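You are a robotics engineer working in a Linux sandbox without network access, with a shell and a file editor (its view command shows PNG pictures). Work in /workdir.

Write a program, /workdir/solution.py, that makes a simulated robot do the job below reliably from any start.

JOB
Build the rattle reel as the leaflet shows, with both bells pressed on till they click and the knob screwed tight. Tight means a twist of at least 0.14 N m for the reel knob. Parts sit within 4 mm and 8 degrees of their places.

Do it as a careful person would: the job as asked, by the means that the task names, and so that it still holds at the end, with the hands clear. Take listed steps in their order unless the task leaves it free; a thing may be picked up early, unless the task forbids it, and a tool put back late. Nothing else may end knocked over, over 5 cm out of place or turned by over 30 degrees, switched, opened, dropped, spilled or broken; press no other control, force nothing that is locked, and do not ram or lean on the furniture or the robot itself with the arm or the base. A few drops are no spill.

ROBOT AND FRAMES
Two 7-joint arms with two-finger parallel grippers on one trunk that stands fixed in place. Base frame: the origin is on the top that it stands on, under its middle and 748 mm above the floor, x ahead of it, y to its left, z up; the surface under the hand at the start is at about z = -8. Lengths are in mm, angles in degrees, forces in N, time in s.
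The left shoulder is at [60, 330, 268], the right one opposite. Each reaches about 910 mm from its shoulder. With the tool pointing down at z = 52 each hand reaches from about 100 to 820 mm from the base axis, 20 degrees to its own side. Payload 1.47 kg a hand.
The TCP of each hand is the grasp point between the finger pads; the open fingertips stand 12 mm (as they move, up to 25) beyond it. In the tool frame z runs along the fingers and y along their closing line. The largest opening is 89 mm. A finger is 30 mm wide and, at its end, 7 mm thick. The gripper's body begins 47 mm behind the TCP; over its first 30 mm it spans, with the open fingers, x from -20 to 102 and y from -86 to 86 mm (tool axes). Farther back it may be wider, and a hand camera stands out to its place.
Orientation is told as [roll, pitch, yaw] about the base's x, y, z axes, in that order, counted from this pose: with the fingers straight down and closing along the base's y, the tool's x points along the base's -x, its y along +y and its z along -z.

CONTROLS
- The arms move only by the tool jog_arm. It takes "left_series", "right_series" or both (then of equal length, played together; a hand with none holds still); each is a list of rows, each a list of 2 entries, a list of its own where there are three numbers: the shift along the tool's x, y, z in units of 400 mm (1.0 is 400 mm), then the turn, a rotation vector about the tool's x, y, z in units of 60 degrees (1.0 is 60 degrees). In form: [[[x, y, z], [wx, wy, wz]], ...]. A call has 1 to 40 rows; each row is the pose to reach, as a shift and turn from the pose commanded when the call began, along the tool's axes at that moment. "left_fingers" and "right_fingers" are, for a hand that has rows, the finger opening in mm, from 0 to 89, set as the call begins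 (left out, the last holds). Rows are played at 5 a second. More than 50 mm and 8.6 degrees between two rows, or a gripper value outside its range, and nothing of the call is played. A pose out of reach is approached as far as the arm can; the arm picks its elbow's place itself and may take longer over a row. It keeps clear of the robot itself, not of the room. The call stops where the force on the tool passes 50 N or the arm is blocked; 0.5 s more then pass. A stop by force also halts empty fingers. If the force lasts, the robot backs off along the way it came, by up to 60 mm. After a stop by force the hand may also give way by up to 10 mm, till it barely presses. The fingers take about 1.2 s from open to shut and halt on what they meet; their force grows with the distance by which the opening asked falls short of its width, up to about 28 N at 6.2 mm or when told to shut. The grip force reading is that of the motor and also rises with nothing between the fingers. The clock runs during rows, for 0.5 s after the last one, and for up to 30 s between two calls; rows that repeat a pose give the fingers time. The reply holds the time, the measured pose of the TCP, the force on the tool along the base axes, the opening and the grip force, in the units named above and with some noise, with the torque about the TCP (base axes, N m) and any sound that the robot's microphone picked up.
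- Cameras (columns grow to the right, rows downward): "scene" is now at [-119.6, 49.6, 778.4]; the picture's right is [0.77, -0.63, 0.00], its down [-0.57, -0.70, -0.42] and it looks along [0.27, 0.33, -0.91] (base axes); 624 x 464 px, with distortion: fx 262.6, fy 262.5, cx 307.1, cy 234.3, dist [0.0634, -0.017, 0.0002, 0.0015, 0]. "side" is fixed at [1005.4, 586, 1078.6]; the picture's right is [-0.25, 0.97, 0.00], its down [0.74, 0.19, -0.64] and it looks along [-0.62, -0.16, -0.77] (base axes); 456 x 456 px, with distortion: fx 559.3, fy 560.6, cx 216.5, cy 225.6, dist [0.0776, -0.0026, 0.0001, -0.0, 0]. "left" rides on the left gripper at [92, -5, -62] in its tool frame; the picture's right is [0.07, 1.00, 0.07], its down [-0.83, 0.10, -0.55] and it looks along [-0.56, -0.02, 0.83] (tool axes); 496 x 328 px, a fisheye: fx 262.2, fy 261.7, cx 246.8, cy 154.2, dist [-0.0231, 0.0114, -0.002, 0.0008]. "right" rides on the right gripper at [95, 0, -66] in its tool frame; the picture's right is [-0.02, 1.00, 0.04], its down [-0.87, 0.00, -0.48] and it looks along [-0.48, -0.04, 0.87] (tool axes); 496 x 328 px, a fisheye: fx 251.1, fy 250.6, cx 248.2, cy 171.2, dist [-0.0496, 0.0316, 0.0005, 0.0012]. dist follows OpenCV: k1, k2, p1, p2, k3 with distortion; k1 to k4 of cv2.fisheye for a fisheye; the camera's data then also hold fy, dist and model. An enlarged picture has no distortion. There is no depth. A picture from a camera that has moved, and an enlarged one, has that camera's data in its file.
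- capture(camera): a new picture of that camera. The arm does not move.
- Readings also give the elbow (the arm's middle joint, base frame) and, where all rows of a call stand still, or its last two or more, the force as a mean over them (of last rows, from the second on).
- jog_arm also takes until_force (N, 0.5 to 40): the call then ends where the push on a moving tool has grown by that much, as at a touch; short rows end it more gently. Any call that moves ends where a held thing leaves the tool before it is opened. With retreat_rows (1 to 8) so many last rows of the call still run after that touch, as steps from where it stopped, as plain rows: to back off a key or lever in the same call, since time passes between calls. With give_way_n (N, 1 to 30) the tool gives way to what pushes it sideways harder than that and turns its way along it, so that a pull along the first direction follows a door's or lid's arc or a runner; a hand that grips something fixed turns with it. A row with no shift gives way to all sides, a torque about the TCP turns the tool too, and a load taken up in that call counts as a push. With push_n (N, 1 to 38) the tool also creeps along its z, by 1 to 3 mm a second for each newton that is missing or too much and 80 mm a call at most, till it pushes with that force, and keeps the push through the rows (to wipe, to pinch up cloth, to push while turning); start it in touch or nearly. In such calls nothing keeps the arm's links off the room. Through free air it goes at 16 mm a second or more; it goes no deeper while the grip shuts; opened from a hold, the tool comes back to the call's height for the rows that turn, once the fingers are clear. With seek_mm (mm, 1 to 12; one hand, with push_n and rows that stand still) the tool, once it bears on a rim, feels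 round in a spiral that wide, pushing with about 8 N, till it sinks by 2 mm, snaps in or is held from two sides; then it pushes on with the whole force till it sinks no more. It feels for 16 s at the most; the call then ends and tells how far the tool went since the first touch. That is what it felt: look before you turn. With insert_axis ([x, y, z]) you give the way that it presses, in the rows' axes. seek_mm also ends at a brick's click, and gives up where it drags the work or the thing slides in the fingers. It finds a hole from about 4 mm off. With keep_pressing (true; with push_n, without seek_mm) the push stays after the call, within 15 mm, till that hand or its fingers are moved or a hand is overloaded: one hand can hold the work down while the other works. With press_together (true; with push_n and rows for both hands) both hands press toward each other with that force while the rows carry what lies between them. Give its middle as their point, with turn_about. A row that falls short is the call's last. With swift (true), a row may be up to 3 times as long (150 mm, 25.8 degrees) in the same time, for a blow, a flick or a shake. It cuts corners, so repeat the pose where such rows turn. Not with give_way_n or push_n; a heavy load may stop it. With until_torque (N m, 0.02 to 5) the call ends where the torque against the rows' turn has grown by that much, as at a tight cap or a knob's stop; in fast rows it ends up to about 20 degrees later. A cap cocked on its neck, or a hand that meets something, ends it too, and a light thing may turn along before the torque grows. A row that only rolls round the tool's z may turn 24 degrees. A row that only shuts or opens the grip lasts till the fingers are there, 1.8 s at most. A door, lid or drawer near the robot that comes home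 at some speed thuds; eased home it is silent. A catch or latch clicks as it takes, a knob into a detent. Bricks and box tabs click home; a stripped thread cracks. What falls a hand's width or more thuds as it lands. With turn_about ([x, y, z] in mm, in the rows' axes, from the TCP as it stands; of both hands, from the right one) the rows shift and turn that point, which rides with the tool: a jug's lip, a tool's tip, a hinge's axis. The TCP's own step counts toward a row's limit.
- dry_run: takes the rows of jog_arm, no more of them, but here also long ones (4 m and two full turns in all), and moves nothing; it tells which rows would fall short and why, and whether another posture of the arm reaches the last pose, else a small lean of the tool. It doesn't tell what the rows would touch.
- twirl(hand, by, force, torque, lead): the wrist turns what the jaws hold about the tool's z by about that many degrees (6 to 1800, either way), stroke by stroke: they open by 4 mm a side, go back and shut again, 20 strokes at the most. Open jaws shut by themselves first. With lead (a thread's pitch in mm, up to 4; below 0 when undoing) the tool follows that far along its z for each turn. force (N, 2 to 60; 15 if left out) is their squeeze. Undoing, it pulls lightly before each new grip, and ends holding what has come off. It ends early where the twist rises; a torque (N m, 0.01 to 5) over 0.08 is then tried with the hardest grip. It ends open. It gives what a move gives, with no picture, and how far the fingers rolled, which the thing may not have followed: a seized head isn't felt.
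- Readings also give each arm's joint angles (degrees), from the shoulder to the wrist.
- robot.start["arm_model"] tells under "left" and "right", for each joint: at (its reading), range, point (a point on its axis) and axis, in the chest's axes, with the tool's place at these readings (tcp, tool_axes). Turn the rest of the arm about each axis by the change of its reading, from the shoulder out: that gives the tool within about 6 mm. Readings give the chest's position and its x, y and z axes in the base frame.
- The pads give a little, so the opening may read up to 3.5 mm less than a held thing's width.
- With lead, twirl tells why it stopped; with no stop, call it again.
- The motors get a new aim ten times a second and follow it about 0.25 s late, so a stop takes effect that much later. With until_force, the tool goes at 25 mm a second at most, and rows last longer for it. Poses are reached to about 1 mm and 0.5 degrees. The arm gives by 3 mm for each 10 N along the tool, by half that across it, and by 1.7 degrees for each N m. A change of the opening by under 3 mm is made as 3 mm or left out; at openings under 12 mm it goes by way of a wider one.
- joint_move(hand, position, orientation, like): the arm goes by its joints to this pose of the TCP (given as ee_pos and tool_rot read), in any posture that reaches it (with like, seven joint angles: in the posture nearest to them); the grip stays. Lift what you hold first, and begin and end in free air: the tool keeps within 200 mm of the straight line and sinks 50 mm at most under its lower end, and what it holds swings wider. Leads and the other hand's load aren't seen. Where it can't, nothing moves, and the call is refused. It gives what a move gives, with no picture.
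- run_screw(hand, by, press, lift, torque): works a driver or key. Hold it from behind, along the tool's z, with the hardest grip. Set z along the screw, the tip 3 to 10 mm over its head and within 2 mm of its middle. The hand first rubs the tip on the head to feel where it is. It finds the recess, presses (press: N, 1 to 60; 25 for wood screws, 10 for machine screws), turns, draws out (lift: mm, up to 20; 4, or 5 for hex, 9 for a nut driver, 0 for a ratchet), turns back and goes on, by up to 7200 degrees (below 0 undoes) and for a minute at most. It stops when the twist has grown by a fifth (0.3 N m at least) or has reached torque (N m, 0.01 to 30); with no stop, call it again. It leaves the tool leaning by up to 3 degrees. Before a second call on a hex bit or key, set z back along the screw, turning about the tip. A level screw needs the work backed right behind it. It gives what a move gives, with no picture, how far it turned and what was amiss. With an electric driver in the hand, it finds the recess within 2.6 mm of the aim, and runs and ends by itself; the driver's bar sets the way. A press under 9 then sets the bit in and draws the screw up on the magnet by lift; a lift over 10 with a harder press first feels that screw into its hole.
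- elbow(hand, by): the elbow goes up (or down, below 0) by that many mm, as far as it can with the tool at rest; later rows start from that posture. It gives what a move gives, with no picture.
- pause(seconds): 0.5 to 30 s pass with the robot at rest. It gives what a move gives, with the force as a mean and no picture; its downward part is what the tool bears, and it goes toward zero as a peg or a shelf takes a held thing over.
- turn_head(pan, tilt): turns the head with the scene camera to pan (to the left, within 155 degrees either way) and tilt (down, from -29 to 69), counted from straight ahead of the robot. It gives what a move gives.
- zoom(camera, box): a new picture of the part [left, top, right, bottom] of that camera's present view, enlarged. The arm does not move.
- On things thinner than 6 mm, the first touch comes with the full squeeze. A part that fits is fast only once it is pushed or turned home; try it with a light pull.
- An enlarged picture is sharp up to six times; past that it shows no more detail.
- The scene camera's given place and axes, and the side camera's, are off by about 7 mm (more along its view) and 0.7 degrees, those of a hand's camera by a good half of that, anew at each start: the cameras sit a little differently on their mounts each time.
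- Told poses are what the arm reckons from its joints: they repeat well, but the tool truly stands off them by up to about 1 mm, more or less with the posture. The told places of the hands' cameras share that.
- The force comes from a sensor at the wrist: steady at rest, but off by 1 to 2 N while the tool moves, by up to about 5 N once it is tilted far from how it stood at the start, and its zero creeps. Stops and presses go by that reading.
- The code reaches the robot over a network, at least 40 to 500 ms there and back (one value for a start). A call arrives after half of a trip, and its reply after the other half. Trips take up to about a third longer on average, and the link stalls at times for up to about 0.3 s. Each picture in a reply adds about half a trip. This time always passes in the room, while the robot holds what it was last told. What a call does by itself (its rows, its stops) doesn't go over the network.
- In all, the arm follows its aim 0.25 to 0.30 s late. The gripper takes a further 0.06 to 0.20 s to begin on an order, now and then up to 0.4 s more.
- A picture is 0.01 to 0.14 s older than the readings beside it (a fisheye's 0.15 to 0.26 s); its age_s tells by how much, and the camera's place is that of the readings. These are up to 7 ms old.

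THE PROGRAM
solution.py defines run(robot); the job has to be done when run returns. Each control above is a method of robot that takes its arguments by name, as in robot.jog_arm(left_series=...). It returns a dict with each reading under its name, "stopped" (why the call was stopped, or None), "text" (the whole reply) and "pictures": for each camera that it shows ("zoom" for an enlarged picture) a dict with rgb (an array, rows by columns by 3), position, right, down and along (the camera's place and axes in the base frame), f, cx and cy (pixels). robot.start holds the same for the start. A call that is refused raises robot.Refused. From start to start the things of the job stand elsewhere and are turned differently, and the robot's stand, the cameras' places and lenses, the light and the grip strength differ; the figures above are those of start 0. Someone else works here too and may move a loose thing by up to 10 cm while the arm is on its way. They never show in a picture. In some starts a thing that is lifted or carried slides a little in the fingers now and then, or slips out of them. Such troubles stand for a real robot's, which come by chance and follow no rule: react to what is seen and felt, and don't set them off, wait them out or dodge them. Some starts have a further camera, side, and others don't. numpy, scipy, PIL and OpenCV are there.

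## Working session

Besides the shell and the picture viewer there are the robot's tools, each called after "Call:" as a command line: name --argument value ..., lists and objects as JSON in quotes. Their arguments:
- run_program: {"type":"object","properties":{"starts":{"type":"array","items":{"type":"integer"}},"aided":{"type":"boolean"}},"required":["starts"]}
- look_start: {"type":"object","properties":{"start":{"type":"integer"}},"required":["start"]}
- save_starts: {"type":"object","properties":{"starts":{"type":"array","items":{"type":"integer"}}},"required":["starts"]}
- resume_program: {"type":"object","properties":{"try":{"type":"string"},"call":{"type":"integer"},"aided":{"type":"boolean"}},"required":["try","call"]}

Start 0 reads:
t: 0.0
left_ee_pos: [68.4, 730.1, 331.2]
left_tool_rot: [0.0, 0.0, 0.0]
left_wrist_force: [0.0, 0.0, 0.0]
left_torque: [0.0, 0.0, 0.0]
left_opening: 88.7
left_gripper_force: 0.1
left_joint angles: [-86.1, -15.2, -2.3, 115.8, -0.6, 79.5, 91.8]
left_elbow: [56.1, 304.0, 565.1]
right_ee_pos: [386.3, 62.6, 287.1]
right_tool_rot: [0.0, 0.0, 0.1]
right_wrist_force: [0.0, 0.0, 0.0]
right_torque: [0.0, 0.0, 0.0]
right_opening: 88.7
right_gripper_force: 0.1
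right_joint angles: [46.5, 6.2, 4.0, 99.7, -0.4, 74.0, -129.5]
right_elbow: [115.0, -267.0, 554.2]
chest position: [-0.0, 0.1, 267.9]
chest axes: [[1.0, -0.0002, 0.0], [0.0002, 1.0, 0.0], [0.0, 0.0, 1.0]]
head pan, tilt: [50.8, 65.2]
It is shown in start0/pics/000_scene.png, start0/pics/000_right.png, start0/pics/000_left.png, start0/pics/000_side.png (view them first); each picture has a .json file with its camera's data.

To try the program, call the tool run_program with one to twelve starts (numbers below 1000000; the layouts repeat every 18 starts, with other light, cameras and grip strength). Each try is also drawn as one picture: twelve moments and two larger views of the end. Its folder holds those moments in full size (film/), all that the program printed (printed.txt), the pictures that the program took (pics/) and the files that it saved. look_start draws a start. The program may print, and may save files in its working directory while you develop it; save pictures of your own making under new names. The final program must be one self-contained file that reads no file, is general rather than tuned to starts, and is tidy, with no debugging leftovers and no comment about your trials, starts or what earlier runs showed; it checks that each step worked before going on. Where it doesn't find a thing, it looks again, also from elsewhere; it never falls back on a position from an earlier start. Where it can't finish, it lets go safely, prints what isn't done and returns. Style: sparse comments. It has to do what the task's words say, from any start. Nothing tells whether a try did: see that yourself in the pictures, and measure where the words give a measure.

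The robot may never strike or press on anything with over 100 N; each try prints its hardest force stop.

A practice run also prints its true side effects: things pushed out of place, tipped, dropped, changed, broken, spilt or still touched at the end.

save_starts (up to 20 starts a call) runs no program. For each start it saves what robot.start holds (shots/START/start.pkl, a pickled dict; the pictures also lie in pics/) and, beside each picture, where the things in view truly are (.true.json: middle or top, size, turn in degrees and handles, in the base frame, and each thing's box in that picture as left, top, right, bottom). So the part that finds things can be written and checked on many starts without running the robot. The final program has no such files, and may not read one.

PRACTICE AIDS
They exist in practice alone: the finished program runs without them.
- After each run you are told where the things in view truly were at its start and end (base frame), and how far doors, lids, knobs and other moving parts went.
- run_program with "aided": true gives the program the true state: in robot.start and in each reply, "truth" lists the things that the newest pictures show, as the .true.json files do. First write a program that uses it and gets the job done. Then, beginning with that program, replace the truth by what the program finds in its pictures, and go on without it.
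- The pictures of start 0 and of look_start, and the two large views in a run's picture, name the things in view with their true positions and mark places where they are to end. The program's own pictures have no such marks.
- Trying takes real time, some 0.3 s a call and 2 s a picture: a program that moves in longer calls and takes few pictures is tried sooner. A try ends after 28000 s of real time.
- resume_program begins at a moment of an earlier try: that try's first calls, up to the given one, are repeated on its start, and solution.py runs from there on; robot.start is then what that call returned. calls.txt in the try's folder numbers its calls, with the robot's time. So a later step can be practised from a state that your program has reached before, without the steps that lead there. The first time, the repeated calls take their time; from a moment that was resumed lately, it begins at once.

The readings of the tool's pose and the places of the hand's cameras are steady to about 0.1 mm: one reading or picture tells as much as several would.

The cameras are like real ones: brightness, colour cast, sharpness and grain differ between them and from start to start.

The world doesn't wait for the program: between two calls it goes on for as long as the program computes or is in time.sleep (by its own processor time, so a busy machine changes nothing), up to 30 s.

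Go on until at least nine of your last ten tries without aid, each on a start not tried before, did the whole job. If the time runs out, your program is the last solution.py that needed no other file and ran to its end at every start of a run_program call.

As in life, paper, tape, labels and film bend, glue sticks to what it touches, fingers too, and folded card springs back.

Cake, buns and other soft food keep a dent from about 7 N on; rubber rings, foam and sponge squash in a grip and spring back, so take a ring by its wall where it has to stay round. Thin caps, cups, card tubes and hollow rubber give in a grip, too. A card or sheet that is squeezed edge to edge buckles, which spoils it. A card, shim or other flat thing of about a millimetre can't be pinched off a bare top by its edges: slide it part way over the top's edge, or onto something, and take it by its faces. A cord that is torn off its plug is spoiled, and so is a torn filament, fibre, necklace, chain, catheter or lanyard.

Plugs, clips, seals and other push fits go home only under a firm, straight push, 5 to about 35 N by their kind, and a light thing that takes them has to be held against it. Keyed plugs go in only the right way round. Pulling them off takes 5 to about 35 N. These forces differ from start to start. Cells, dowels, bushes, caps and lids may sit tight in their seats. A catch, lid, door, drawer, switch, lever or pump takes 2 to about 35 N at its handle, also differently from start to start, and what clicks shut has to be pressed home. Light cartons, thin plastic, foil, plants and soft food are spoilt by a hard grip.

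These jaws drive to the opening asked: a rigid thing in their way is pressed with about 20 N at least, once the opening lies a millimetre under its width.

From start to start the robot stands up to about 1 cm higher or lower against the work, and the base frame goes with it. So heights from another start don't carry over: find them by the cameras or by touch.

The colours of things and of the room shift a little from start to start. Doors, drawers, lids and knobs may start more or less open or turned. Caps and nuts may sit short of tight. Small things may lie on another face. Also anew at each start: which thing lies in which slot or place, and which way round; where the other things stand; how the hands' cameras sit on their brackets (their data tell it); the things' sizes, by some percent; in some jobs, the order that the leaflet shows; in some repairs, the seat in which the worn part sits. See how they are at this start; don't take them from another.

```bash
cd /workdir; ls -laR . | head -50; for f in start0/pics/*.json; do echo $f; cat $f; echo; done; nproc; free -g; python -V
```

```text
.:
total 16
drwxr-xr-x  4 agent agent 4096 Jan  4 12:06 .
drwxr-xr-x 22 root  root  4096 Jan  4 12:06 ..
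drwxr-xr-x  2 agent agent 4096 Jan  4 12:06 pics
drwxr-xr-x  3 agent agent 4096 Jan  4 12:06 start0

./pics:
total 8
drwxr-xr-x 2 agent agent 4096 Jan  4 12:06 .
drwxr-xr-x 4 agent agent 4096 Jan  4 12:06 ..

./start0:
total 12
drwxr-xr-x 3 agent agent 4096 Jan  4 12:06 .
drwxr-xr-x 4 agent agent 4096 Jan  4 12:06 ..
drwxr-xr-x 2 agent agent 4096 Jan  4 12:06 pics

./start0/pics:
total 1284
drwxr-xr-x 2 agent agent   4096 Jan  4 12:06 .
drwxr-xr-x 3 agent agent   4096 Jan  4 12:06 ..
-rw-r--r-- 1 agent agent    270 Jan  1  1970 000_left.json
-rw-r--r-- 1 agent agent 250594 Jan  1  1970 000_left.png
-rw-r--r-- 1 agent agent    271 Jan  1  1970 000_right.json
-rw-r--r-- 1 agent agent 252809 Jan  1  1970 000_right.png
-rw-r--r-- 1 agent agent    270 Jan  1  1970 000_scene.json
-rw-r--r-- 1 agent agent 441246 Jan  1  1970 000_scene.png
-rw-r--r-- 1 agent agent    272 Jan  1  1970 000_side.json
-rw-r--r-- 1 agent agent 336079 Jan  1  1970 000_side.png
start0/pics/000_left.json
{"position": [-22.5, 726.0, 393.5], "right": [-0.0704, 0.9953, -0.067], "down": [0.827, 0.0957, 0.554], "along": [0.5578, -0.0164, -0.8298], "f": 262.2, "cx": 246.8, "cy": 154.2, "fy": 261.7, "dist": [-0.0231, 0.0114, -0.002, 0.0008], "model": "fisheye", "age_s": 0.206}
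start0/pics/000_right.json
{"position": [289.6, 61.8, 353.5], "right": [0.0135, 0.9992, -0.0369], "down": [0.8751, 0.0061, 0.4839], "along": [0.4838, -0.0388, -0.8743], "f": 251.1, "cx": 248.2, "cy": 171.2, "fy": 250.6, "dist": [-0.0496, 0.0316, 0.0005, 0.0012], "model": "fisheye", "age_s": 0.171}
start0/pics/000_scene.json
{"position": [-119.6, 49.6, 778.4], "right": [0.7749, -0.6321, 0.0], "down": [-0.5737, -0.7032, -0.42], "along": [0.2655, 0.3255, -0.9075], "f": 262.6, "cx": 307.1, "cy": 234.3, "fy": 262.5, "dist": [0.0634, -0.017, 0.0002, 0.0015, 0], "model": "radial", "age_s": 0.017}
start0/pics/000_side.json
{"position": [1005.4, 586.0, 1078.6], "right": [-0.2484, 0.9687, 0.0], "down": [0.7442, 0.1908, -0.6401], "along": [-0.6201, -0.159, -0.7683], "f": 559.3, "cx": 216.5, "cy": 225.6, "fy": 560.6, "dist": [0.0776, -0.0026, 0.0001, -0.0, 0], "model": "radial", "age_s": 0.032}
2
               total        used        free      shared  buff/cache   available
Mem:               3           0           3           0           0           3
Swap:              0           0           0
Python 3.13.15
```

View /workdir/start0/pics/000_scene.png

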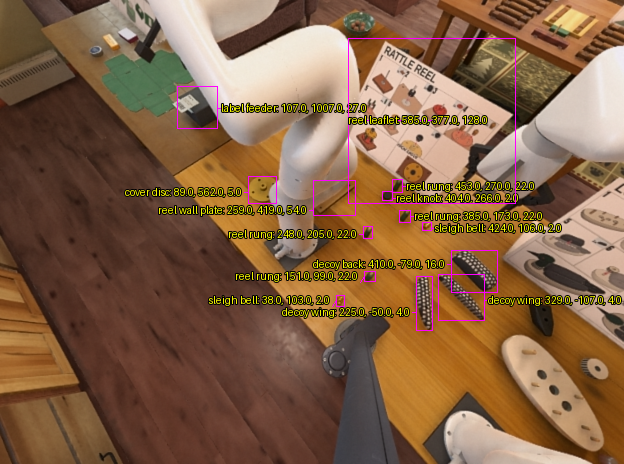

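View /workdir/start0/pics/000_right.png

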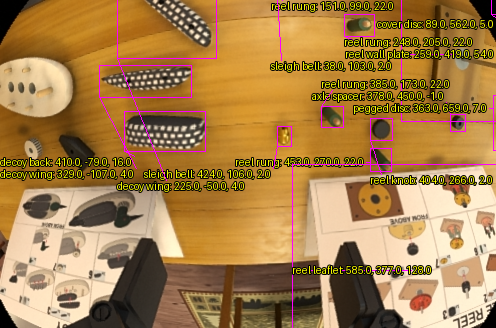

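View /workdir/start0/pics/000_left.png

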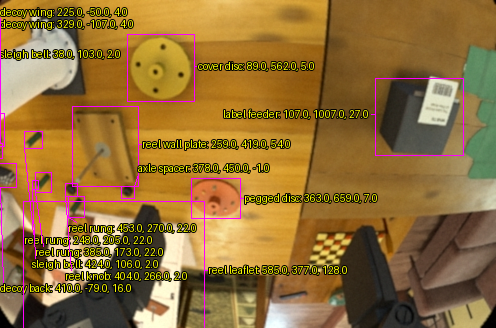

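View /workdir/start0/pics/000_side.png

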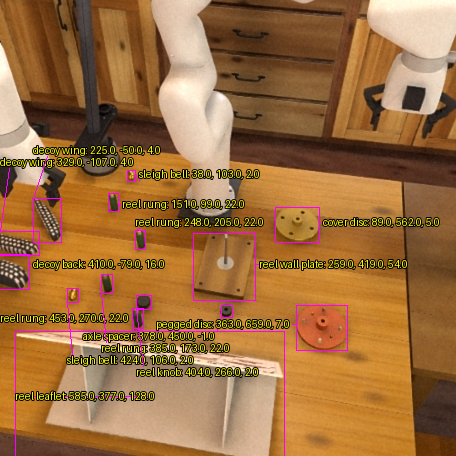

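Call:
save_starts --starts '[0,1,2,3,4,5,6,7,8,9,10,11,12,13,14,15,16,17]'

```text
shots/0: start.pkl, pics/000_scene.true.json, pics/000_right.true.json, pics/000_left.true.json, pics/000_side.true.json
shots/1: start.pkl, pics/000_scene.true.json, pics/000_right.true.json, pics/000_left.true.json, pics/000_side.true.json
shots/2: start.pkl, pics/000_scene.true.json, pics/000_right.true.json, pics/000_left.true.json, pics/000_side.true.json
shots/3: start.pkl, pics/000_scene.true.json, pics/000_right.true.json, pics/000_left.true.json, pics/000_side.true.json
shots/4: start.pkl, pics/000_scene.true.json, pics/000_right.true.json, pics/000_left.true.json, pics/000_side.true.json
shots/5: start.pkl, pics/000_scene.true.json, pics/000_right.true.json, pics/000_left.true.json, pics/000_side.true.json
shots/6: start.pkl, pics/000_scene.true.json, pics/000_right.true.json, pics/000_left.true.json, pics/000_side.true.json
shots/7: start.pkl, pics/000_scene.true.json, pics/000_right.true.json, pics/000_left.true.json, pics/000_side.true.json
shots/8: start.pkl, pics/000_scene.true.json, pics/000_right.true.json, pics/000_left.true.json, pics/000_side.true.json
shots/9: start.pkl, pics/000_scene.true.json, pics/000_right.true.json, pics/000_left.true.json, pics/000_side.true.json
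shots/10: start.pkl, pics/000_scene.true.json, pics/000_right.true.json, pics/000_left.true.json, pics/000_side.true.json
shots/11: start.pkl, pics/000_scene.true.json, pics/000_right.true.json, pics/000_left.true.json, pics/000_side.true.json
shots/12: start.pkl, pics/000_scene.true.json, pics/000_right.true.json, pics/000_left.true.json, pics/000_side.true.json
shots/13: start.pkl, pics/000_scene.true.json, pics/000_right.true.json, pics/000_left.true.json, pics/000_side.true.json
shots/14: start.pkl, pics/000_scene.true.json, pics/000_right.true.json, pics/000_left.true.json, pics/000_side.true.json
shots/15: start.pkl, pics/000_scene.true.json, pics/000_right.true.json, pics/000_left.true.json, pics/000_side.true.json
shots/16: start.pkl, pics/000_scene.true.json, pics/000_right.true.json, pics/000_left.true.json, pics/000_side.true.json
shots/17: start.pkl, pics/000_scene.true.json, pics/000_right.true.json, pics/000_left.true.json, pics/000_side.true.json
```

```bash
cd /workdir; cat > solution.py <<'E'
def run(robot):
    s=robot.start
    for k,v in s.items():
        if k not in('pictures',): print(k, ':', v)
    for k,p in s['pictures'].items(): print(k,{a:b for a,b in p.items() if a!='rgb'})
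    r=robot.zoom(camera='scene',box=[345,35,520,205])
    print({k:v for k,v in r.items() if k!='pictures'})
    for k,p in r['pictures'].items(): print(k,p['rgb'].shape,{a:b for a,b in p.items() if a!='rgb'})
    robot.zoom(camera='scene',box=[345,50,445,130])
    robot.zoom(camera='scene',box=[420,70,520,150])
    robot.zoom(camera='scene',box=[345,110,445,190])
    robot.zoom(camera='side',box=[180,220,270,330])
    robot.zoom(camera='side',box=[285,290,360,365])
    robot.zoom(camera='left',box=[120,30,200,105])
    robot.zoom(camera='left',box=[180,170,260,225])
    robot.zoom(camera='left',box=[60,100,150,205])
    robot.zoom(camera='right',box=[265,100,350,155])
    robot.zoom(camera='right',box=[350,110,435,175])
E
```

```text
(no output)
```

Call:
run_program --starts '[0]' --aided true

```text
start 0: the program ran to its end; ended at 2 s after 11 calls; force stops 0; side effects: none; picture: runs/002_start0/film.png
truly, at the start (base frame, mm): reel wall plate middle [259.0, 419.0, 54.0], turned -178.0 degrees; axle spacer middle [378.0, 450.0, -1.0], turned 127.0 degrees; pegged disc middle [363.0, 659.0, 7.0], turned -179.0 degrees; reel rung middle [453.0, 270.0, 22.0], turned 128.0 degrees; reel rung middle [248.0, 205.0, 22.0], turned -108.0 degrees; reel rung middle [151.0, 99.0, 22.0], turned 101.0 degrees; reel rung middle [385.0, 173.0, 22.0], turned 15.0 degrees; cover disc middle [89.0, 562.0, 5.0], turned -13.0 degrees; sleigh bell middle [424.0, 106.0, 2.0], turned 6.0 degrees; sleigh bell middle [38.0, 103.0, 2.0], turned 34.0 degrees; reel knob middle [404.0, 266.0, 2.0], turned 28.0 degrees; decoy back middle [410.0, -79.0, 16.0], turned -95.0 degrees; decoy wing middle [329.0, -107.0, 4.0], turned -91.0 degrees; decoy wing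 middle [225.0, -50.0, 4.0], turned -136.0 degrees; label feeder middle [107.0, 1007.0, 27.0], turned -86.0 degrees; reel leaflet middle [585.0, 377.0, 128.0], turned -85.0 degrees
truly, at the end (base frame, mm): reel wall plate middle [259.0, 419.0, 54.0], turned -178.0 degrees; axle spacer middle [378.0, 450.0, -1.0], turned 127.0 degrees; pegged disc middle [363.0, 659.0, 7.0], turned -179.0 degrees; reel rung middle [453.0, 270.0, 22.0], turned 128.0 degrees; reel rung middle [248.0, 205.0, 22.0], turned -108.0 degrees; reel rung middle [151.0, 99.0, 22.0], turned 101.0 degrees; reel rung middle [385.0, 173.0, 22.0], turned 15.0 degrees; cover disc middle [89.0, 562.0, 5.0], turned -13.0 degrees; sleigh bell middle [424.0, 106.0, 2.0], turned 6.0 degrees; sleigh bell middle [38.0, 103.0, 2.0], turned 34.0 degrees; reel knob middle [404.0, 266.0, 2.0], turned 28.0 degrees; decoy back middle [410.0, -79.0, 16.0], turned -95.0 degrees; decoy wing middle [329.0, -107.0, 4.0], turned -91.0 degrees; decoy wing middle [225.0, -50.0, 4.0], turned -136.0 degrees; label feeder middle [107.0, 1007.0, 27.0], turned -86.0 degrees; reel leaflet middle [585.0, 377.0, 128.0], turned -85.0 degrees
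, cx and cy of its own': '', 'truth': [{'name': 'reel wall plate', 'centre': [259.0, 419.0, 54.0], 'size': [165.0, 117.0, 123.0], 'yaw': -178.0, 'tilt': 0, 'foot_top_z': [-8.0, 115.0]}, {'name': 'axle spacer', 'centre': [378.0, 450.0, -1.0], 'size': [25.0, 25.0, 14.0], 'yaw': 127.0, 'tilt': 0, 'foot_top_z': [-8.0, 6.0]}, {'name': 'pegged disc', 'centre': [363.0, 659.0, 7.0], 'size': [105.0, 105.0, 29.0], 'yaw': -179.0, 'tilt': 0, 'foot_top_z': [-8.0, 21.0]}, {'name': 'reel rung', 'centre': [453.0, 270.0, 22.0], 'size': [18.0, 18.0, 59.0], 'yaw': 128.0, 'tilt': 0, 'foot_top_z': [-8.0, 51.0]}, {'name': 'reel rung', 'centre': [248.0, 205.0, 22.0], 'size': [18.0, 18.0, 59.0], 'yaw': -108.0, 'tilt': 0, 'foot_top_z': [-8.0, 51.0]}, {'name': 'reel rung', 'centre': [151.0, 99.0, 22.0], 'size': [18.0, 18.0, 59.0], 'yaw': 101.0, 'tilt': 0, 'foot_top_z': [-8.0, 51.0]}, {'name': 'reel rung', 'centre': [385.0, 173.0, 22.0], 'size': [18.0, 18.0, 59.0], 'yaw': 15.0, 'tilt': 0, 'foot_top_z': [-8.0, 51.0]}, {'name': 'cover disc', 'centre': [89.0, 562.0, 5.0], 'size': [105.0, 105.0, 25.0], 'yaw': -13.0, 'tilt': 0, 'foot_top_z': [-8.0, 18.0]}, {'name': 'sleigh bell', 'centre': [424.0, 106.0, 2.0], 'size': [20.0, 20.0, 26.0], 'yaw': 6.0, 'tilt': 94, 'foot_top_z': [-9.0, 13.0]}, {'name': 'sleigh bell', 'centre': [38.0, 103.0, 2.0], 'size': [20.0, 20.0, 26.0], 'yaw': 34.0, 'tilt': 94, 'foot_top_z': [-9.0, 13.0]}, {'name': 'reel knob', 'centre': [404.0, 266.0, 2.0], 'size': [31.0, 31.0, 20.0], 'yaw': 28.0, 'tilt': 0, 'foot_top_z': [-8.0, 12.0]}, {'name': 'decoy back', 'centre': [410.0, -79.0, 16.0], 'size': [128.0, 39.0, 48.0], 'yaw': -95.0, 'tilt': 0, 'foot_top_z': [-8.0, 41.0]}, {'name': 'decoy wing', 'centre': [329.0, -107.0, 4.0], 'size': [152.0, 31.0, 23.0], 'yaw': -91.0, 'tilt': 0, 'foot_top_z':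 [-8.0, 15.0]}, {'name': 'decoy wing', 'centre': [225.0, -50.0, 4.0], 'size': [152.0, 31.0, 23.0], 'yaw': -136.0, 'tilt': 0, 'foot_top_z': [-8.0, 15.0]}, {'name': 'label feeder', 'centre': [107.0, 1007.0, 27.0], 'size': [113.0, 112.0, 70.0], 'yaw': -86.0, 'tilt': 0, 'foot_top_z': [-8.0, 62.0]}, {'name': 'reel leaflet', 'centre': [585.0, 377.0, 128.0], 'size': [431.0, 198.0, 272.0], 'yaw': -85.0, 'tilt': 0, 'foot_top_z': [-8.0, 264.0]}]}
zoom (458, 624, 3) {'position': array([-119.6,   49.6,  778.4]), 'right': array([ 0.775, -0.632,  0.   ]), 'down': array([-0.5736, -0.7033, -0.42  ]), 'along': array([ 0.2655,  0.3255, -0.9075]), 'f': 728.7, 'cx': -23.9, 'cy': 537.0, 'age_s': 0.031}
```

```bash
cd /workdir; ls runs/002_start0 runs/002_start0/*/; cut -c1-2500 runs/002_start0/printed.txt; cat runs/002_start0/calls.txt; cat shots/0/pics/000_scene.true.json; ls shots/0/pics
```

```text
runs/002_start0:
calls.txt
film
film.png
pics
printed.txt
solution.py

runs/002_start0/film/:
00_0s.png
01_0s.png
02_0s.png
03_0s.png
04_0s.png
05_0s.png
06_2s.png
07_2s.png
08_2s.png
09_2s.png
10_2s.png
11_2s.png

runs/002_start0/pics/:
000_left.json
000_left.png
000_right.json
000_right.png
000_scene.json
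000_scene.png
000_side.json
000_side.png
001_zoom.json
001_zoom.png
002_zoom.json
002_zoom.png
003_zoom.json
003_zoom.png
004_zoom.json
004_zoom.png
005_zoom.json
005_zoom.png
006_zoom.json
006_zoom.png
007_zoom.json
007_zoom.png
008_zoom.json
008_zoom.png
009_zoom.json
009_zoom.png
010_zoom.json
010_zoom.png
011_zoom.json
011_zoom.png
stopped : None
text : t: 0.0
left_ee_pos: [68.4, 730.1, 331.2]
left_tool_rot: [0.0, 0.0, 0.0]
left_wrist_force: [0.0, 0.0, 0.0]
left_torque: [0.0, 0.0, 0.0]
left_opening: 88.7
left_gripper_force: 0.1
left_joint angles: [-86.1, -15.2, -2.3, 115.8, -0.6, 79.5, 91.8]
left_elbow: [56.1, 304.0, 565.1]
right_ee_pos: [386.3, 62.6, 287.1]
right_tool_rot: [0.0, 0.0, 0.1]
right_wrist_force: [0.0, 0.0, 0.0]
right_torque: [0.0, 0.0, 0.0]
right_opening: 88.7
right_gripper_force: 0.1
right_joint angles: [46.5, 6.2, 4.0, 99.7, -0.4, 74.0, -129.5]
right_elbow: [115.0, -267.0, 554.2]
chest position: [-0.0, 0.1, 267.9]
chest axes: [[1.0, -0.0002, 0.0], [0.0002, 1.0, 0.0], [0.0, 0.0, 1.0]]
head pan, tilt: [50.8, 65.2]
t : 0.0
left_ee_pos : [68.4, 730.1, 331.2]
left_tool_rot : [0.0, 0.0, 0.0]
left_wrist_force : [0.0, 0.0, 0.0]
left_torque : [0.0, 0.0, 0.0]
left_opening : 88.7
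left_gripper_force : 0.1
left_joint angles : [-86.1, -15.2, -2.3, 115.8, -0.6, 79.5, 91.8]
left_elbow : [56.1, 304.0, 565.1]
right_ee_pos : [386.3, 62.6, 287.1]
right_tool_rot : [0.0, 0.0, 0.1]
right_wrist_force : [0.0, 0.0, 0.0]
right_torque : [0.0, 0.0, 0.0]
right_opening : 88.7
right_gripper_force : 0.1
right_joint angles : [46.5, 6.2, 4.0, 99.7, -0.4, 74.0, -129.5]
right_elbow : [115.0, -267.0, 554.2]
chest position : [-0.0, 0.1, 267.9]
chest axes : [[1.0, -0.0002, 0.0], [0.0002, 1.0, 0.0], [0.0, 0.0, 1.0]]
head pan, tilt : [50.8, 65.2]
truth : [{'name': 'reel wall plate', 'centre': [259.0, 419.0, 54.0], 'size': [165.0, 117.0, 123.0], 'yaw': -178.0, 'tilt': 0, 'foot_top_z': [-8.0, 115.0]}, {'name': 'axle spacer', 'centre': [378.0, 450.0, -1.0], 'size': [25.0, 25.0, 14.0], 'yaw': 127.0, 'tilt': 0, 'foot_top_z': [-8.0, 6.0]}, {'name': 'pegged disc', 'centre': [363.0, 659.0, 7.0], 'size': [105.0, 105.0, 29.0], 'yaw': -179.0, 'tilt': 0, 'foot_top_z': [-8.0, 21.0]}, {'name': 'reel rung', 'centre': [453.0, 270.0, 22.0], 'size': [18.0, 18.0, 59.0], 'yaw': 128.0, 'tilt': 0, 'foot_top_z': [-8.0, 51.0]}, {'name': 'reel rung', 'centre': [248.0, 205.0, 22.0], 'size': [18.0, 18.0, 59.0], 'yaw': -108.0, 'tilt': 0, 'foot_top_z': [-8.0, 51.0]}, {'name': 'reel rung', 'centre': [151.0, 99.0, 22.0], 'size': [18.0, 18.0, 59.0], 'yaw': 101.0, 'tilt': 0, 'foot_top_z': [-8.0, 51.0]}, {'name': 'reel rung', 'centre': [385.0, 173.0, 22.0], 'size': [18.0, 18.0, 59.0], 'yaw': 15.0, 'tilt': 0, 'foot_top_z': [-8.0, 51.0]}, {'name': 'cover disc', 'centre': [89.0, 562.0, 5.0], 'size': [105.0, 105.0, 25.0], 'yaw': -13.0, 'tilt': 0, 'foot_top_z': [-8.0, 18.0]}, {'name': 'sleigh bell', 'centre': [424.0, 106.0, 2.0], 'size': [20.0, 20.0, 26.0], 'yaw': 6.0, 'tilt': 94, 'foot_top_z': [-9.0, 13.0]}, {'name':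 'sleigh bell', 'centre': [38.0, 103.0, 2.0], 'size': [20.0, 20.0, 26.0], 'yaw': 34.0, 'tilt': 94, 'foot_top_z': [-9.0, 13.0]}, {'name': 'reel knob', 'centre': [404.0, 266.0, 2.0], 'size': [31.0, 31.0, 20.0], 'yaw': 28.0, 'tilt': 0, 'foot_top_z': [-8.0, 12.0]}, {'name': 'decoy back', 'centre': [410.0, -79.0, 16.0], 'size': [128.0, 39.0, 48.0], 'yaw': -95.0, 'tilt': 0, 'foot_top_z': [-8.0, 41.0]}, {'name': 'decoy wing', 'centre': [329.0, -107.0, 4.0], 'size': [152.0, 31.0, 23.0], 'yaw': -91.0, 'tilt': 0, 'foot_top_z': [-8.0, 15.0]}, {'name': 'decoy wing', 'centre': [225.0, -50.0, 4.0], 'size': [152.0, 31.0, 23.0], 'yaw': -136.0, 'tilt': 0, 'foot_top_z': [-8.0, 15.0]}, {'name': 'label feeder', 'centre': [107.0, 1007.0, 27.0], 'size': [113.0, 112.0, 70.0], 'yaw': -86.0, 'tilt': 0, 'foot_top_z': [-8.0, 62.0]}, {'name': 'reel leaflet', 'centre': [585.0, 377.0, 128.0], 'size': [431.0, 198.0, 272.0], 'yaw': -85.0, 'tilt': 0, 'foot_top_z': [-8.0, 264.0]}]
arm_model : {'left': {'at': [-86.13, -15.25, -2.31, 115.77, -0.65, 79.5, 91.76], 'range': [[-175.0, 175.0], [-116.0, 118.0], [-175.0, 175.0], [-3.0, 181.0], [-175.0, 175.0], [-95.0, 178.0], [-175.0, 175.0]], 'point': [[60.0, 330.0, 0.0], [60.0, 330.0, 0.0], [54.8, 253.1, 282.7], [56.1, 303.7, 296.5], [66.0, 654.5, 310.1], [66.0, 654.5, 310.1], [68.3, 730.4, 213.1]], 'axis': [[0.0, 0.0, -1.0], [-0.9977, 0.0675, 0.0], [0.0178, 0.2624, -0.9648], [-0.9995, 0.0287, -0.0106], [-0.0301, -0.9827, 0.1828], [-0.9995, 0.0308, 0.0005], [0.0005, 0.0006, 1.0]], 'slides': [False, False, False, False, False, False, False], 'tcp': [68.2, 730.3, 63.3], 'tool_axes': [[-1.0, 0.0001, 0.0005], [0.0001, 1.0, -0.0006], [-0.0005, -0.0006, -1.0]]}, 'right': {'at': [46.47, 6.24, 4.05, 99.74, -0.44, 74.03, -129.46], 'range': [[-175.0, 175.0], [-116.0, 118.0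], [-175.0, 175.0], [-3.0, 181.0], [-175.0, 175.0], [-95.0, 178.0], [-175.0, 175.0]], 'point': [[60.0, -330.0, 0.0], [60.0, -330.0, 0.0], [81.9, -306.9, 291.3], [115.1, -266.6, 285.6], [338.0, 4.0, 265.9], [338.0, 4.0, 265.9], [386.2, 62.7, 168.9]], 'axis': [[0.0, 0.0, 1.0], [-0.725, 0.6888, 0.0], [0.0748, 0.0787, 0.9941], [-0.7715, 0.6362, 0.0077], [0.61, 0.7431, -0.275], [-0.7729, 0.6346, 0.0003], [-0.0002, 0.0003, -1.0]], 'slides': [False, False, False, False, False, False, False], 'tcp': [386.2, 62.8, 19.1], 'tool_axes': [[-1.0, -0.0013, 0.0002], [-0.0013, 1.0, 0.0003], [-0.0002, 0.0003, -1.0]]}}
scene {'position': array([-119.6,   49.6,  778.4]), 'right': array([ 0.7749, -0.6321,  0.    ]), 'down': array([-0.5737, -0.7032, -0.42  ]), 'along': array([ 0.2655,  0.3255, -0.9075]), 'f': 262.6, 'cx': 307.1, 'cy': 234.3, 'fy': 262.5, 'dist': array([ 0.0634, -0.017 ,  0.0002,  0.0015,  0.    ]), 'model': 'radial', 'age_s': 0.017}
right {'position': array([289.6,  61.8, 353.5]), 'right': array([ 0.0135,  0.9992, -0.0369]), 'down': array([0.8751, 0.0061, 0.4839]), 'along': array([ 0.4838, -0.0388, -0.8743]), 'f': 251.1, 'cx': 248.2, 'cy': 171.2, 'fy': 250.6, 'dist': array([-0.0496,  0.0316,  0.0005,  0.0012]), 'model': 'fisheye', 'age_s': 0.171}
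left {'position': array([-22.5, 726. , 393.5]), 'right': array([-0.0704,  0.9953, -0.067 ]), 'down': array([0.827 , 0.0957, 0.554 ]), 'along': array([ 0.5578, -0.0164, -0.8298]), 'f': 262.2, 'cx': 246.8, 'cy': 154.2, 'fy': 261.7, 'dist': array([-0.0231,  0.0114, -0.002 ,  0.0008]), 'model': 'fisheye', 'age_s': 0.206}
side {'position': array([1005.4,  586. , 1078.6]), 'right': array([-0.2484,  0.9687,  0.    ]), 'down': array([ 0.7442,  0.1908, -0.6401]), 'along': array([-0.6201, -0.159 , -0.7683]), 'f': 559.3, 'cx': 216.5, 'cy': 225.6, 'fy': 560.6, 'dist': array([ 0.0776, -0.0026,  0.0001, -0.    ,  0.    ]), 'model': 'radial', 'age_s': 0.032}
{'stopped': None, 'text': '2.77 times; it has an f, cx and cy of its own', '2.77 times; it has an f, cx and cy of its own': '', 'truth': [{'name': 'reel wall plate', 'centre': [259.0, 419.0, 54.0], 'size': [165.0, 117.0, 123.0], 'yaw': -178.0, 'tilt': 0, 'foot_top_z': [-8.0, 115.0]}, {'name': 'axle spacer', 'centre': [378.0, 450.0, -1.0], 'size': [25.0, 25.0, 14.0], 'yaw': 127.0, 'tilt': 0, 'foot_top_z': [-8.0, 6.0]}, {'name': 'pegged disc', 'centre': [363.0, 659.0, 7.0], 'size': [105.0, 105.0, 29.0], 'yaw': -179.0, 'tilt': 0, 'foot_top_z': [-8.0, 21.0]}, {'name': 'reel rung', 'centre': [453.0, 270.0, 22.0], 'size': [18.0, 18.0, 59.0], 'yaw': 128.0, 'tilt': 0, 'foot_top_z': [-8.0, 51.0]}, {'name': 'reel rung', 'centre': [248.0, 205.0, 22.0], 'size': [18.0, 18.0, 59.0], 'yaw': -108.0, 'tilt': 0, 'foot_top_z': [-8.0, 51.0]}, {'name': 'reel rung', 'centre': [151.0, 99.0, 22.0], 'size': [18.0, 18.0, 59.0], 'yaw': 101.0, 'tilt': 0, 'foot_top_z': [-8.0, 51.0]}, {'name': 'reel rung', 'centre': [385.0, 173.0, 22.0], 'size': [18.0, 18.0, 59.0], 'yaw': 15.0, 'tilt': 0, 'foot_top_z': [-8.0, 51.0]}, {'name': 'cover disc', 'centre': [89.0, 562.0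, 5.0], 'size': [105.0, 105.0, 25.0], 'yaw': -13.0, 'tilt': 0, 'foot_top_z': [-8.0, 18.0]}, {'name': 'sleigh bell', 'centre': [424.0, 106.0, 2.0], 'size': [20.0, 20.0, 26.0], 'yaw': 6.0, 'tilt': 94, 'foot_top_z': [-9.0, 13.0]}, {'name': 'sleigh bell', 'centre': [38.0, 103.0, 2.0], 'size': [20.0, 20.0, 26.0], 'yaw': 34.0, 'tilt': 94, 'foot_top_z': [-9.0, 13.0]}, {'name': 'reel knob', 'centre': [404.0, 266.0, 2.0], 'size': [31.0, 31.0, 20.0], 'yaw': 28.0, 'tilt': 0, 'foot_top_z': [-8.0, 12.0]}, {'name': 'decoy back', 'centre': [410.0, -79.0, 16.0], 'size': [128.0, 39.0, 48.0], 'yaw': -95.0, 'tilt': 0, 'foot_top_z': [-8.0, 41.0]}, {'name': 'decoy wing', 'centre': [329.0, -107.0, 4.0], 'size': [152.0, 31.0, 23.0], 'yaw': -91.0, 'tilt': 0, 'foot_top_z': [-8.0, 15.0]}, {'name': 'decoy wing', 'centre': [225.0, -50.0, 4.0], 'size': [152.0, 31.0, 23.0], 'yaw': -136.0, 'tilt': 0, 'foot_top_z': [-8.0, 15.0]}, {'name': 'label feeder', 'centre': [107.0, 1007.0, 27.0], 'size': [113.0, 112.0, 70.0], 'yaw': -86.0, 'tilt': 0, 'foot_top_z': [-8.0, 62.0]}, {'name': 'reel leaflet', 'centre': [585.0, 377.0, 128.0], 'size': [431.0, 198.0, 272.0], 'yaw': -85.0, 'tilt': 0, 'foot_top_z': [-8.0, 264.0]}]}
zoom (458, 624, 3) {'position': array([-119.6,   49.6,  778.4]), 'right': array([ 0.775, -0.632,  0.   ]), 'down': array([-0.5736, -0.7033, -0.42  ]), 'along': array([ 0.2655,  0.3255, -0.9075]), 'f': 728.7, 'cx': -23.9, 'cy': 537.0, 'age_s': 0.031}
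1 0.1 s zoom
2 0.3 s zoom
3 0.5 s zoom
4 0.7 s zoom
5 1.0 s zoom
6 1.2 s zoom
7 1.4 s zoom
8 1.6 s zoom
9 1.9 s zoom
10 2.1 s zoom
11 2.3 s zoom
{"time_s": 0.0, "things": [{"name": "reel wall plate", "centre": [259.0, 419.0, 54.0], "size": [165.0, 117.0, 123.0], "yaw": -178.0, "tilt": 0, "foot_top_z": [-8.0, 115.0], "box": [313, 180, 355, 215]}, {"name": "axle spacer", "centre": [378.0, 450.0, -1.0], "size": [25.0, 25.0, 14.0], "yaw": 127.0, "tilt": 0, "foot_top_z": [-8.0, 6.0]}, {"name": "pegged disc", "centre": [363.0, 659.0, 7.0], "size": [105.0, 105.0, 29.0], "yaw": -179.0, "tilt": 0, "foot_top_z": [-8.0, 21.0]}, {"name": "reel rung", "centre": [453.0, 270.0, 22.0], "size": [18.0, 18.0, 59.0], "yaw": 128.0, "tilt": 0, "foot_top_z": [-8.0, 51.0], "box": [392, 179, 402, 192]}, {"name": "reel rung", "centre": [248.0, 205.0, 22.0], "size": [18.0, 18.0, 59.0], "yaw": -108.0, "tilt": 0, "foot_top_z": [-8.0, 51.0], "box": [363, 226, 372, 238]}, {"name": "reel rung", "centre": [151.0, 99.0, 22.0], "size": [18.0, 18.0, 59.0], "yaw": 101.0, "tilt": 0, "foot_top_z": [-8.0, 51.0], "box": [364, 271, 375, 281]}, {"name": "reel rung", "centre": [385.0, 173.0, 22.0], "size": [18.0, 18.0, 59.0], "yaw": 15.0, "tilt": 0, "foot_top_z": [-8.0, 51.0], "box": [399, 210, 410, 222]}, {"name": "cover disc", "centre": [89.0, 562.0, 5.0], "size": [105.0, 105.0, 25.0], "yaw": -13.0, "tilt": 0, "foot_top_z": [-8.0, 18.0], "box": [248, 176, 276, 203]}, {"name": "sleigh bell", "centre": [424.0, 106.0, 2.0], "size": [20.0, 20.0, 26.0], "yaw": 6.0, "tilt": 94, "foot_top_z": [-9.0, 13.0], "box": [422, 222, 431, 230]}, {"name": "sleigh bell", "centre": [38.0, 103.0, 2.0], "size": [20.0, 20.0, 26.0], "yaw": 34.0, "tilt": 94, "foot_top_z": [-9.0, 13.0], "box": [336, 295, 344, 306]}, {"name": "reel knob",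 "centre": [404.0, 266.0, 2.0], "size": [31.0, 31.0, 20.0], "yaw": 28.0, "tilt": 0, "foot_top_z": [-8.0, 12.0], "box": [382, 191, 392, 200]}, {"name": "decoy back", "centre": [410.0, -79.0, 16.0], "size": [128.0, 39.0, 48.0], "yaw": -95.0, "tilt": 0, "foot_top_z": [-8.0, 41.0], "box": [451, 250, 497, 292]}, {"name": "decoy wing", "centre": [329.0, -107.0, 4.0], "size": [152.0, 31.0, 23.0], "yaw": -91.0, "tilt": 0, "foot_top_z": [-8.0, 15.0], "box": [438, 274, 484, 320]}, {"name": "decoy wing", "centre": [225.0, -50.0, 4.0], "size": [152.0, 31.0, 23.0], "yaw": -136.0, "tilt": 0, "foot_top_z": [-8.0, 15.0], "box": [416, 276, 432, 330]}, {"name": "label feeder", "centre": [107.0, 1007.0, 27.0], "size": [113.0, 112.0, 70.0], "yaw": -86.0, "tilt": 0, "foot_top_z": [-8.0, 62.0], "box": [177, 86, 217, 128]}, {"name": "reel leaflet", "centre": [585.0, 377.0, 128.0], "size": [431.0, 198.0, 272.0], "yaw": -85.0, "tilt": 0, "foot_top_z": [-8.0, 264.0], "box": [348, 38, 515, 203]}]}000_left.json
000_left.png
000_left.true.json
000_right.json
000_right.png
000_right.true.json
000_scene.json
000_scene.png
000_scene.true.json
000_side.json
000_side.png
000_side.true.json
```

View /workdir/runs/002_start0/film.png

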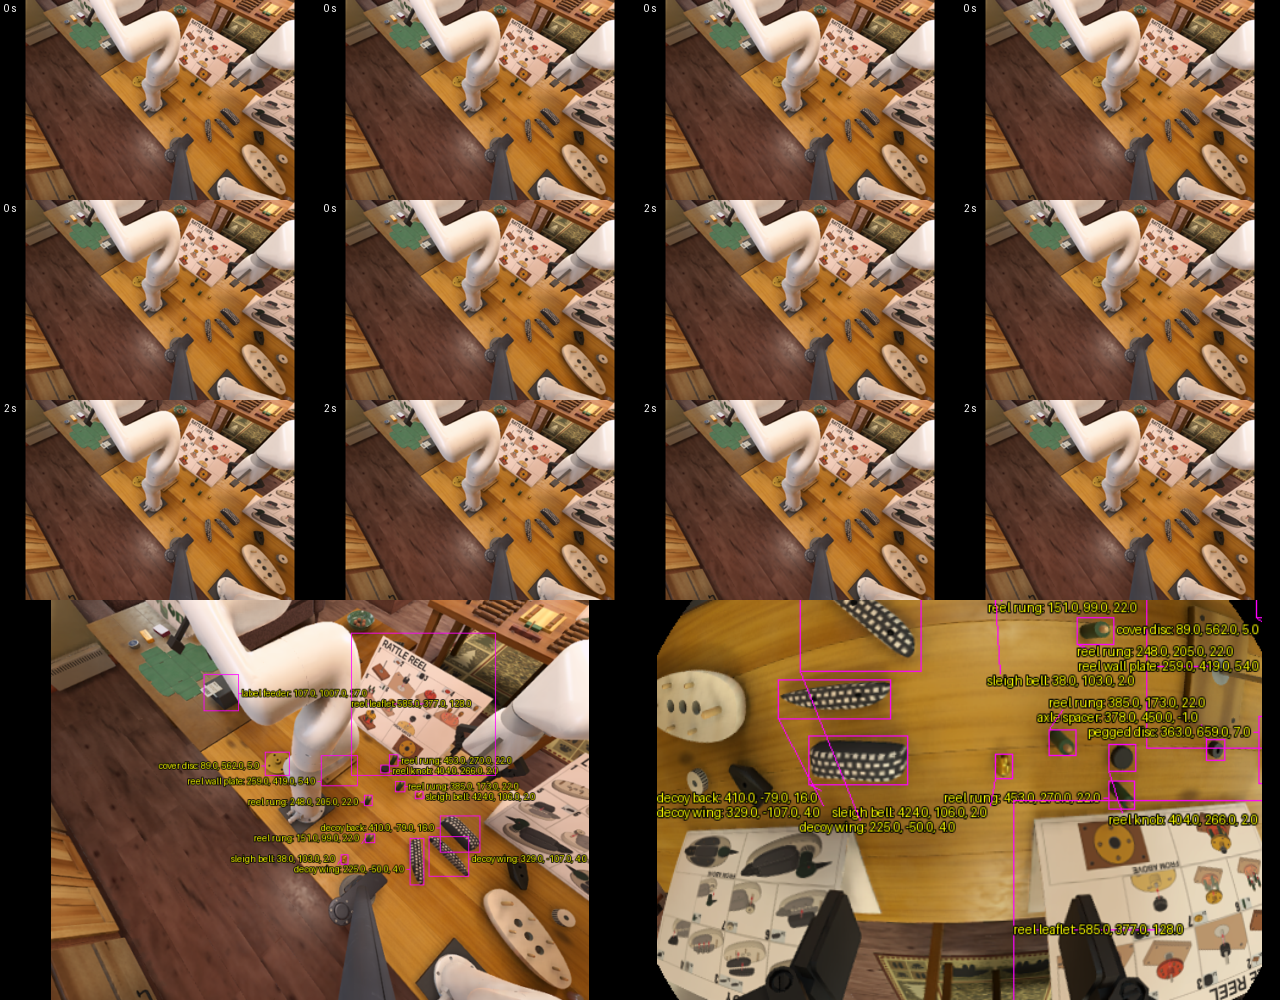

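```bash
cd /workdir; mkdir -p tools tmp; cat > tools/mont.py <<'E'
import sys, cv2, numpy as np
def mont(files, out, cols=3, w=520):
    ims=[]
    for f in files:
        im=cv2.imread(f) if isinstance(f,str) else f
        h=int(im.shape[0]*w/im.shape[1])
        im=cv2.resize(im,(w,h),interpolation=cv2.INTER_AREA if w<im.shape[1] else cv2.INTER_CUBIC)
        if isinstance(f,str):
            cv2.putText(im,'/'.join(f.split('/')[-3::2])[-30:],(3,12),0,0.42,(255,255,255),1)
        ims.append(im)
    rows=[]
    for i in range(0,len(ims),cols):
        r=ims[i:i+cols]; H=max(a.shape[0] for a in r)
        r=[np.pad(a,((0,H-a.shape[0]),(0,0),(0,0))) for a in r]
        r+=[np.zeros_like(r[0])]*(cols-len(r))
        rows.append(np.hstack(r))
    cv2.imwrite(out,np.vstack(rows))
if __name__=='__main__':
    mont(sys.argv[4:],sys.argv[1],int(sys.argv[2]),int(sys.argv[3]))
E
python tools/mont.py tmp/a.png 2 700 runs/002_start0/pics/00[1-4]_zoom.png;python tools/mont.py tmp/b.png 4 400 runs/002_start0/pics/00[5-9]_zoom.png runs/002_start0/pics/01*_zoom.png; pip list 2>/dev/null
```

```text
(no output)
```

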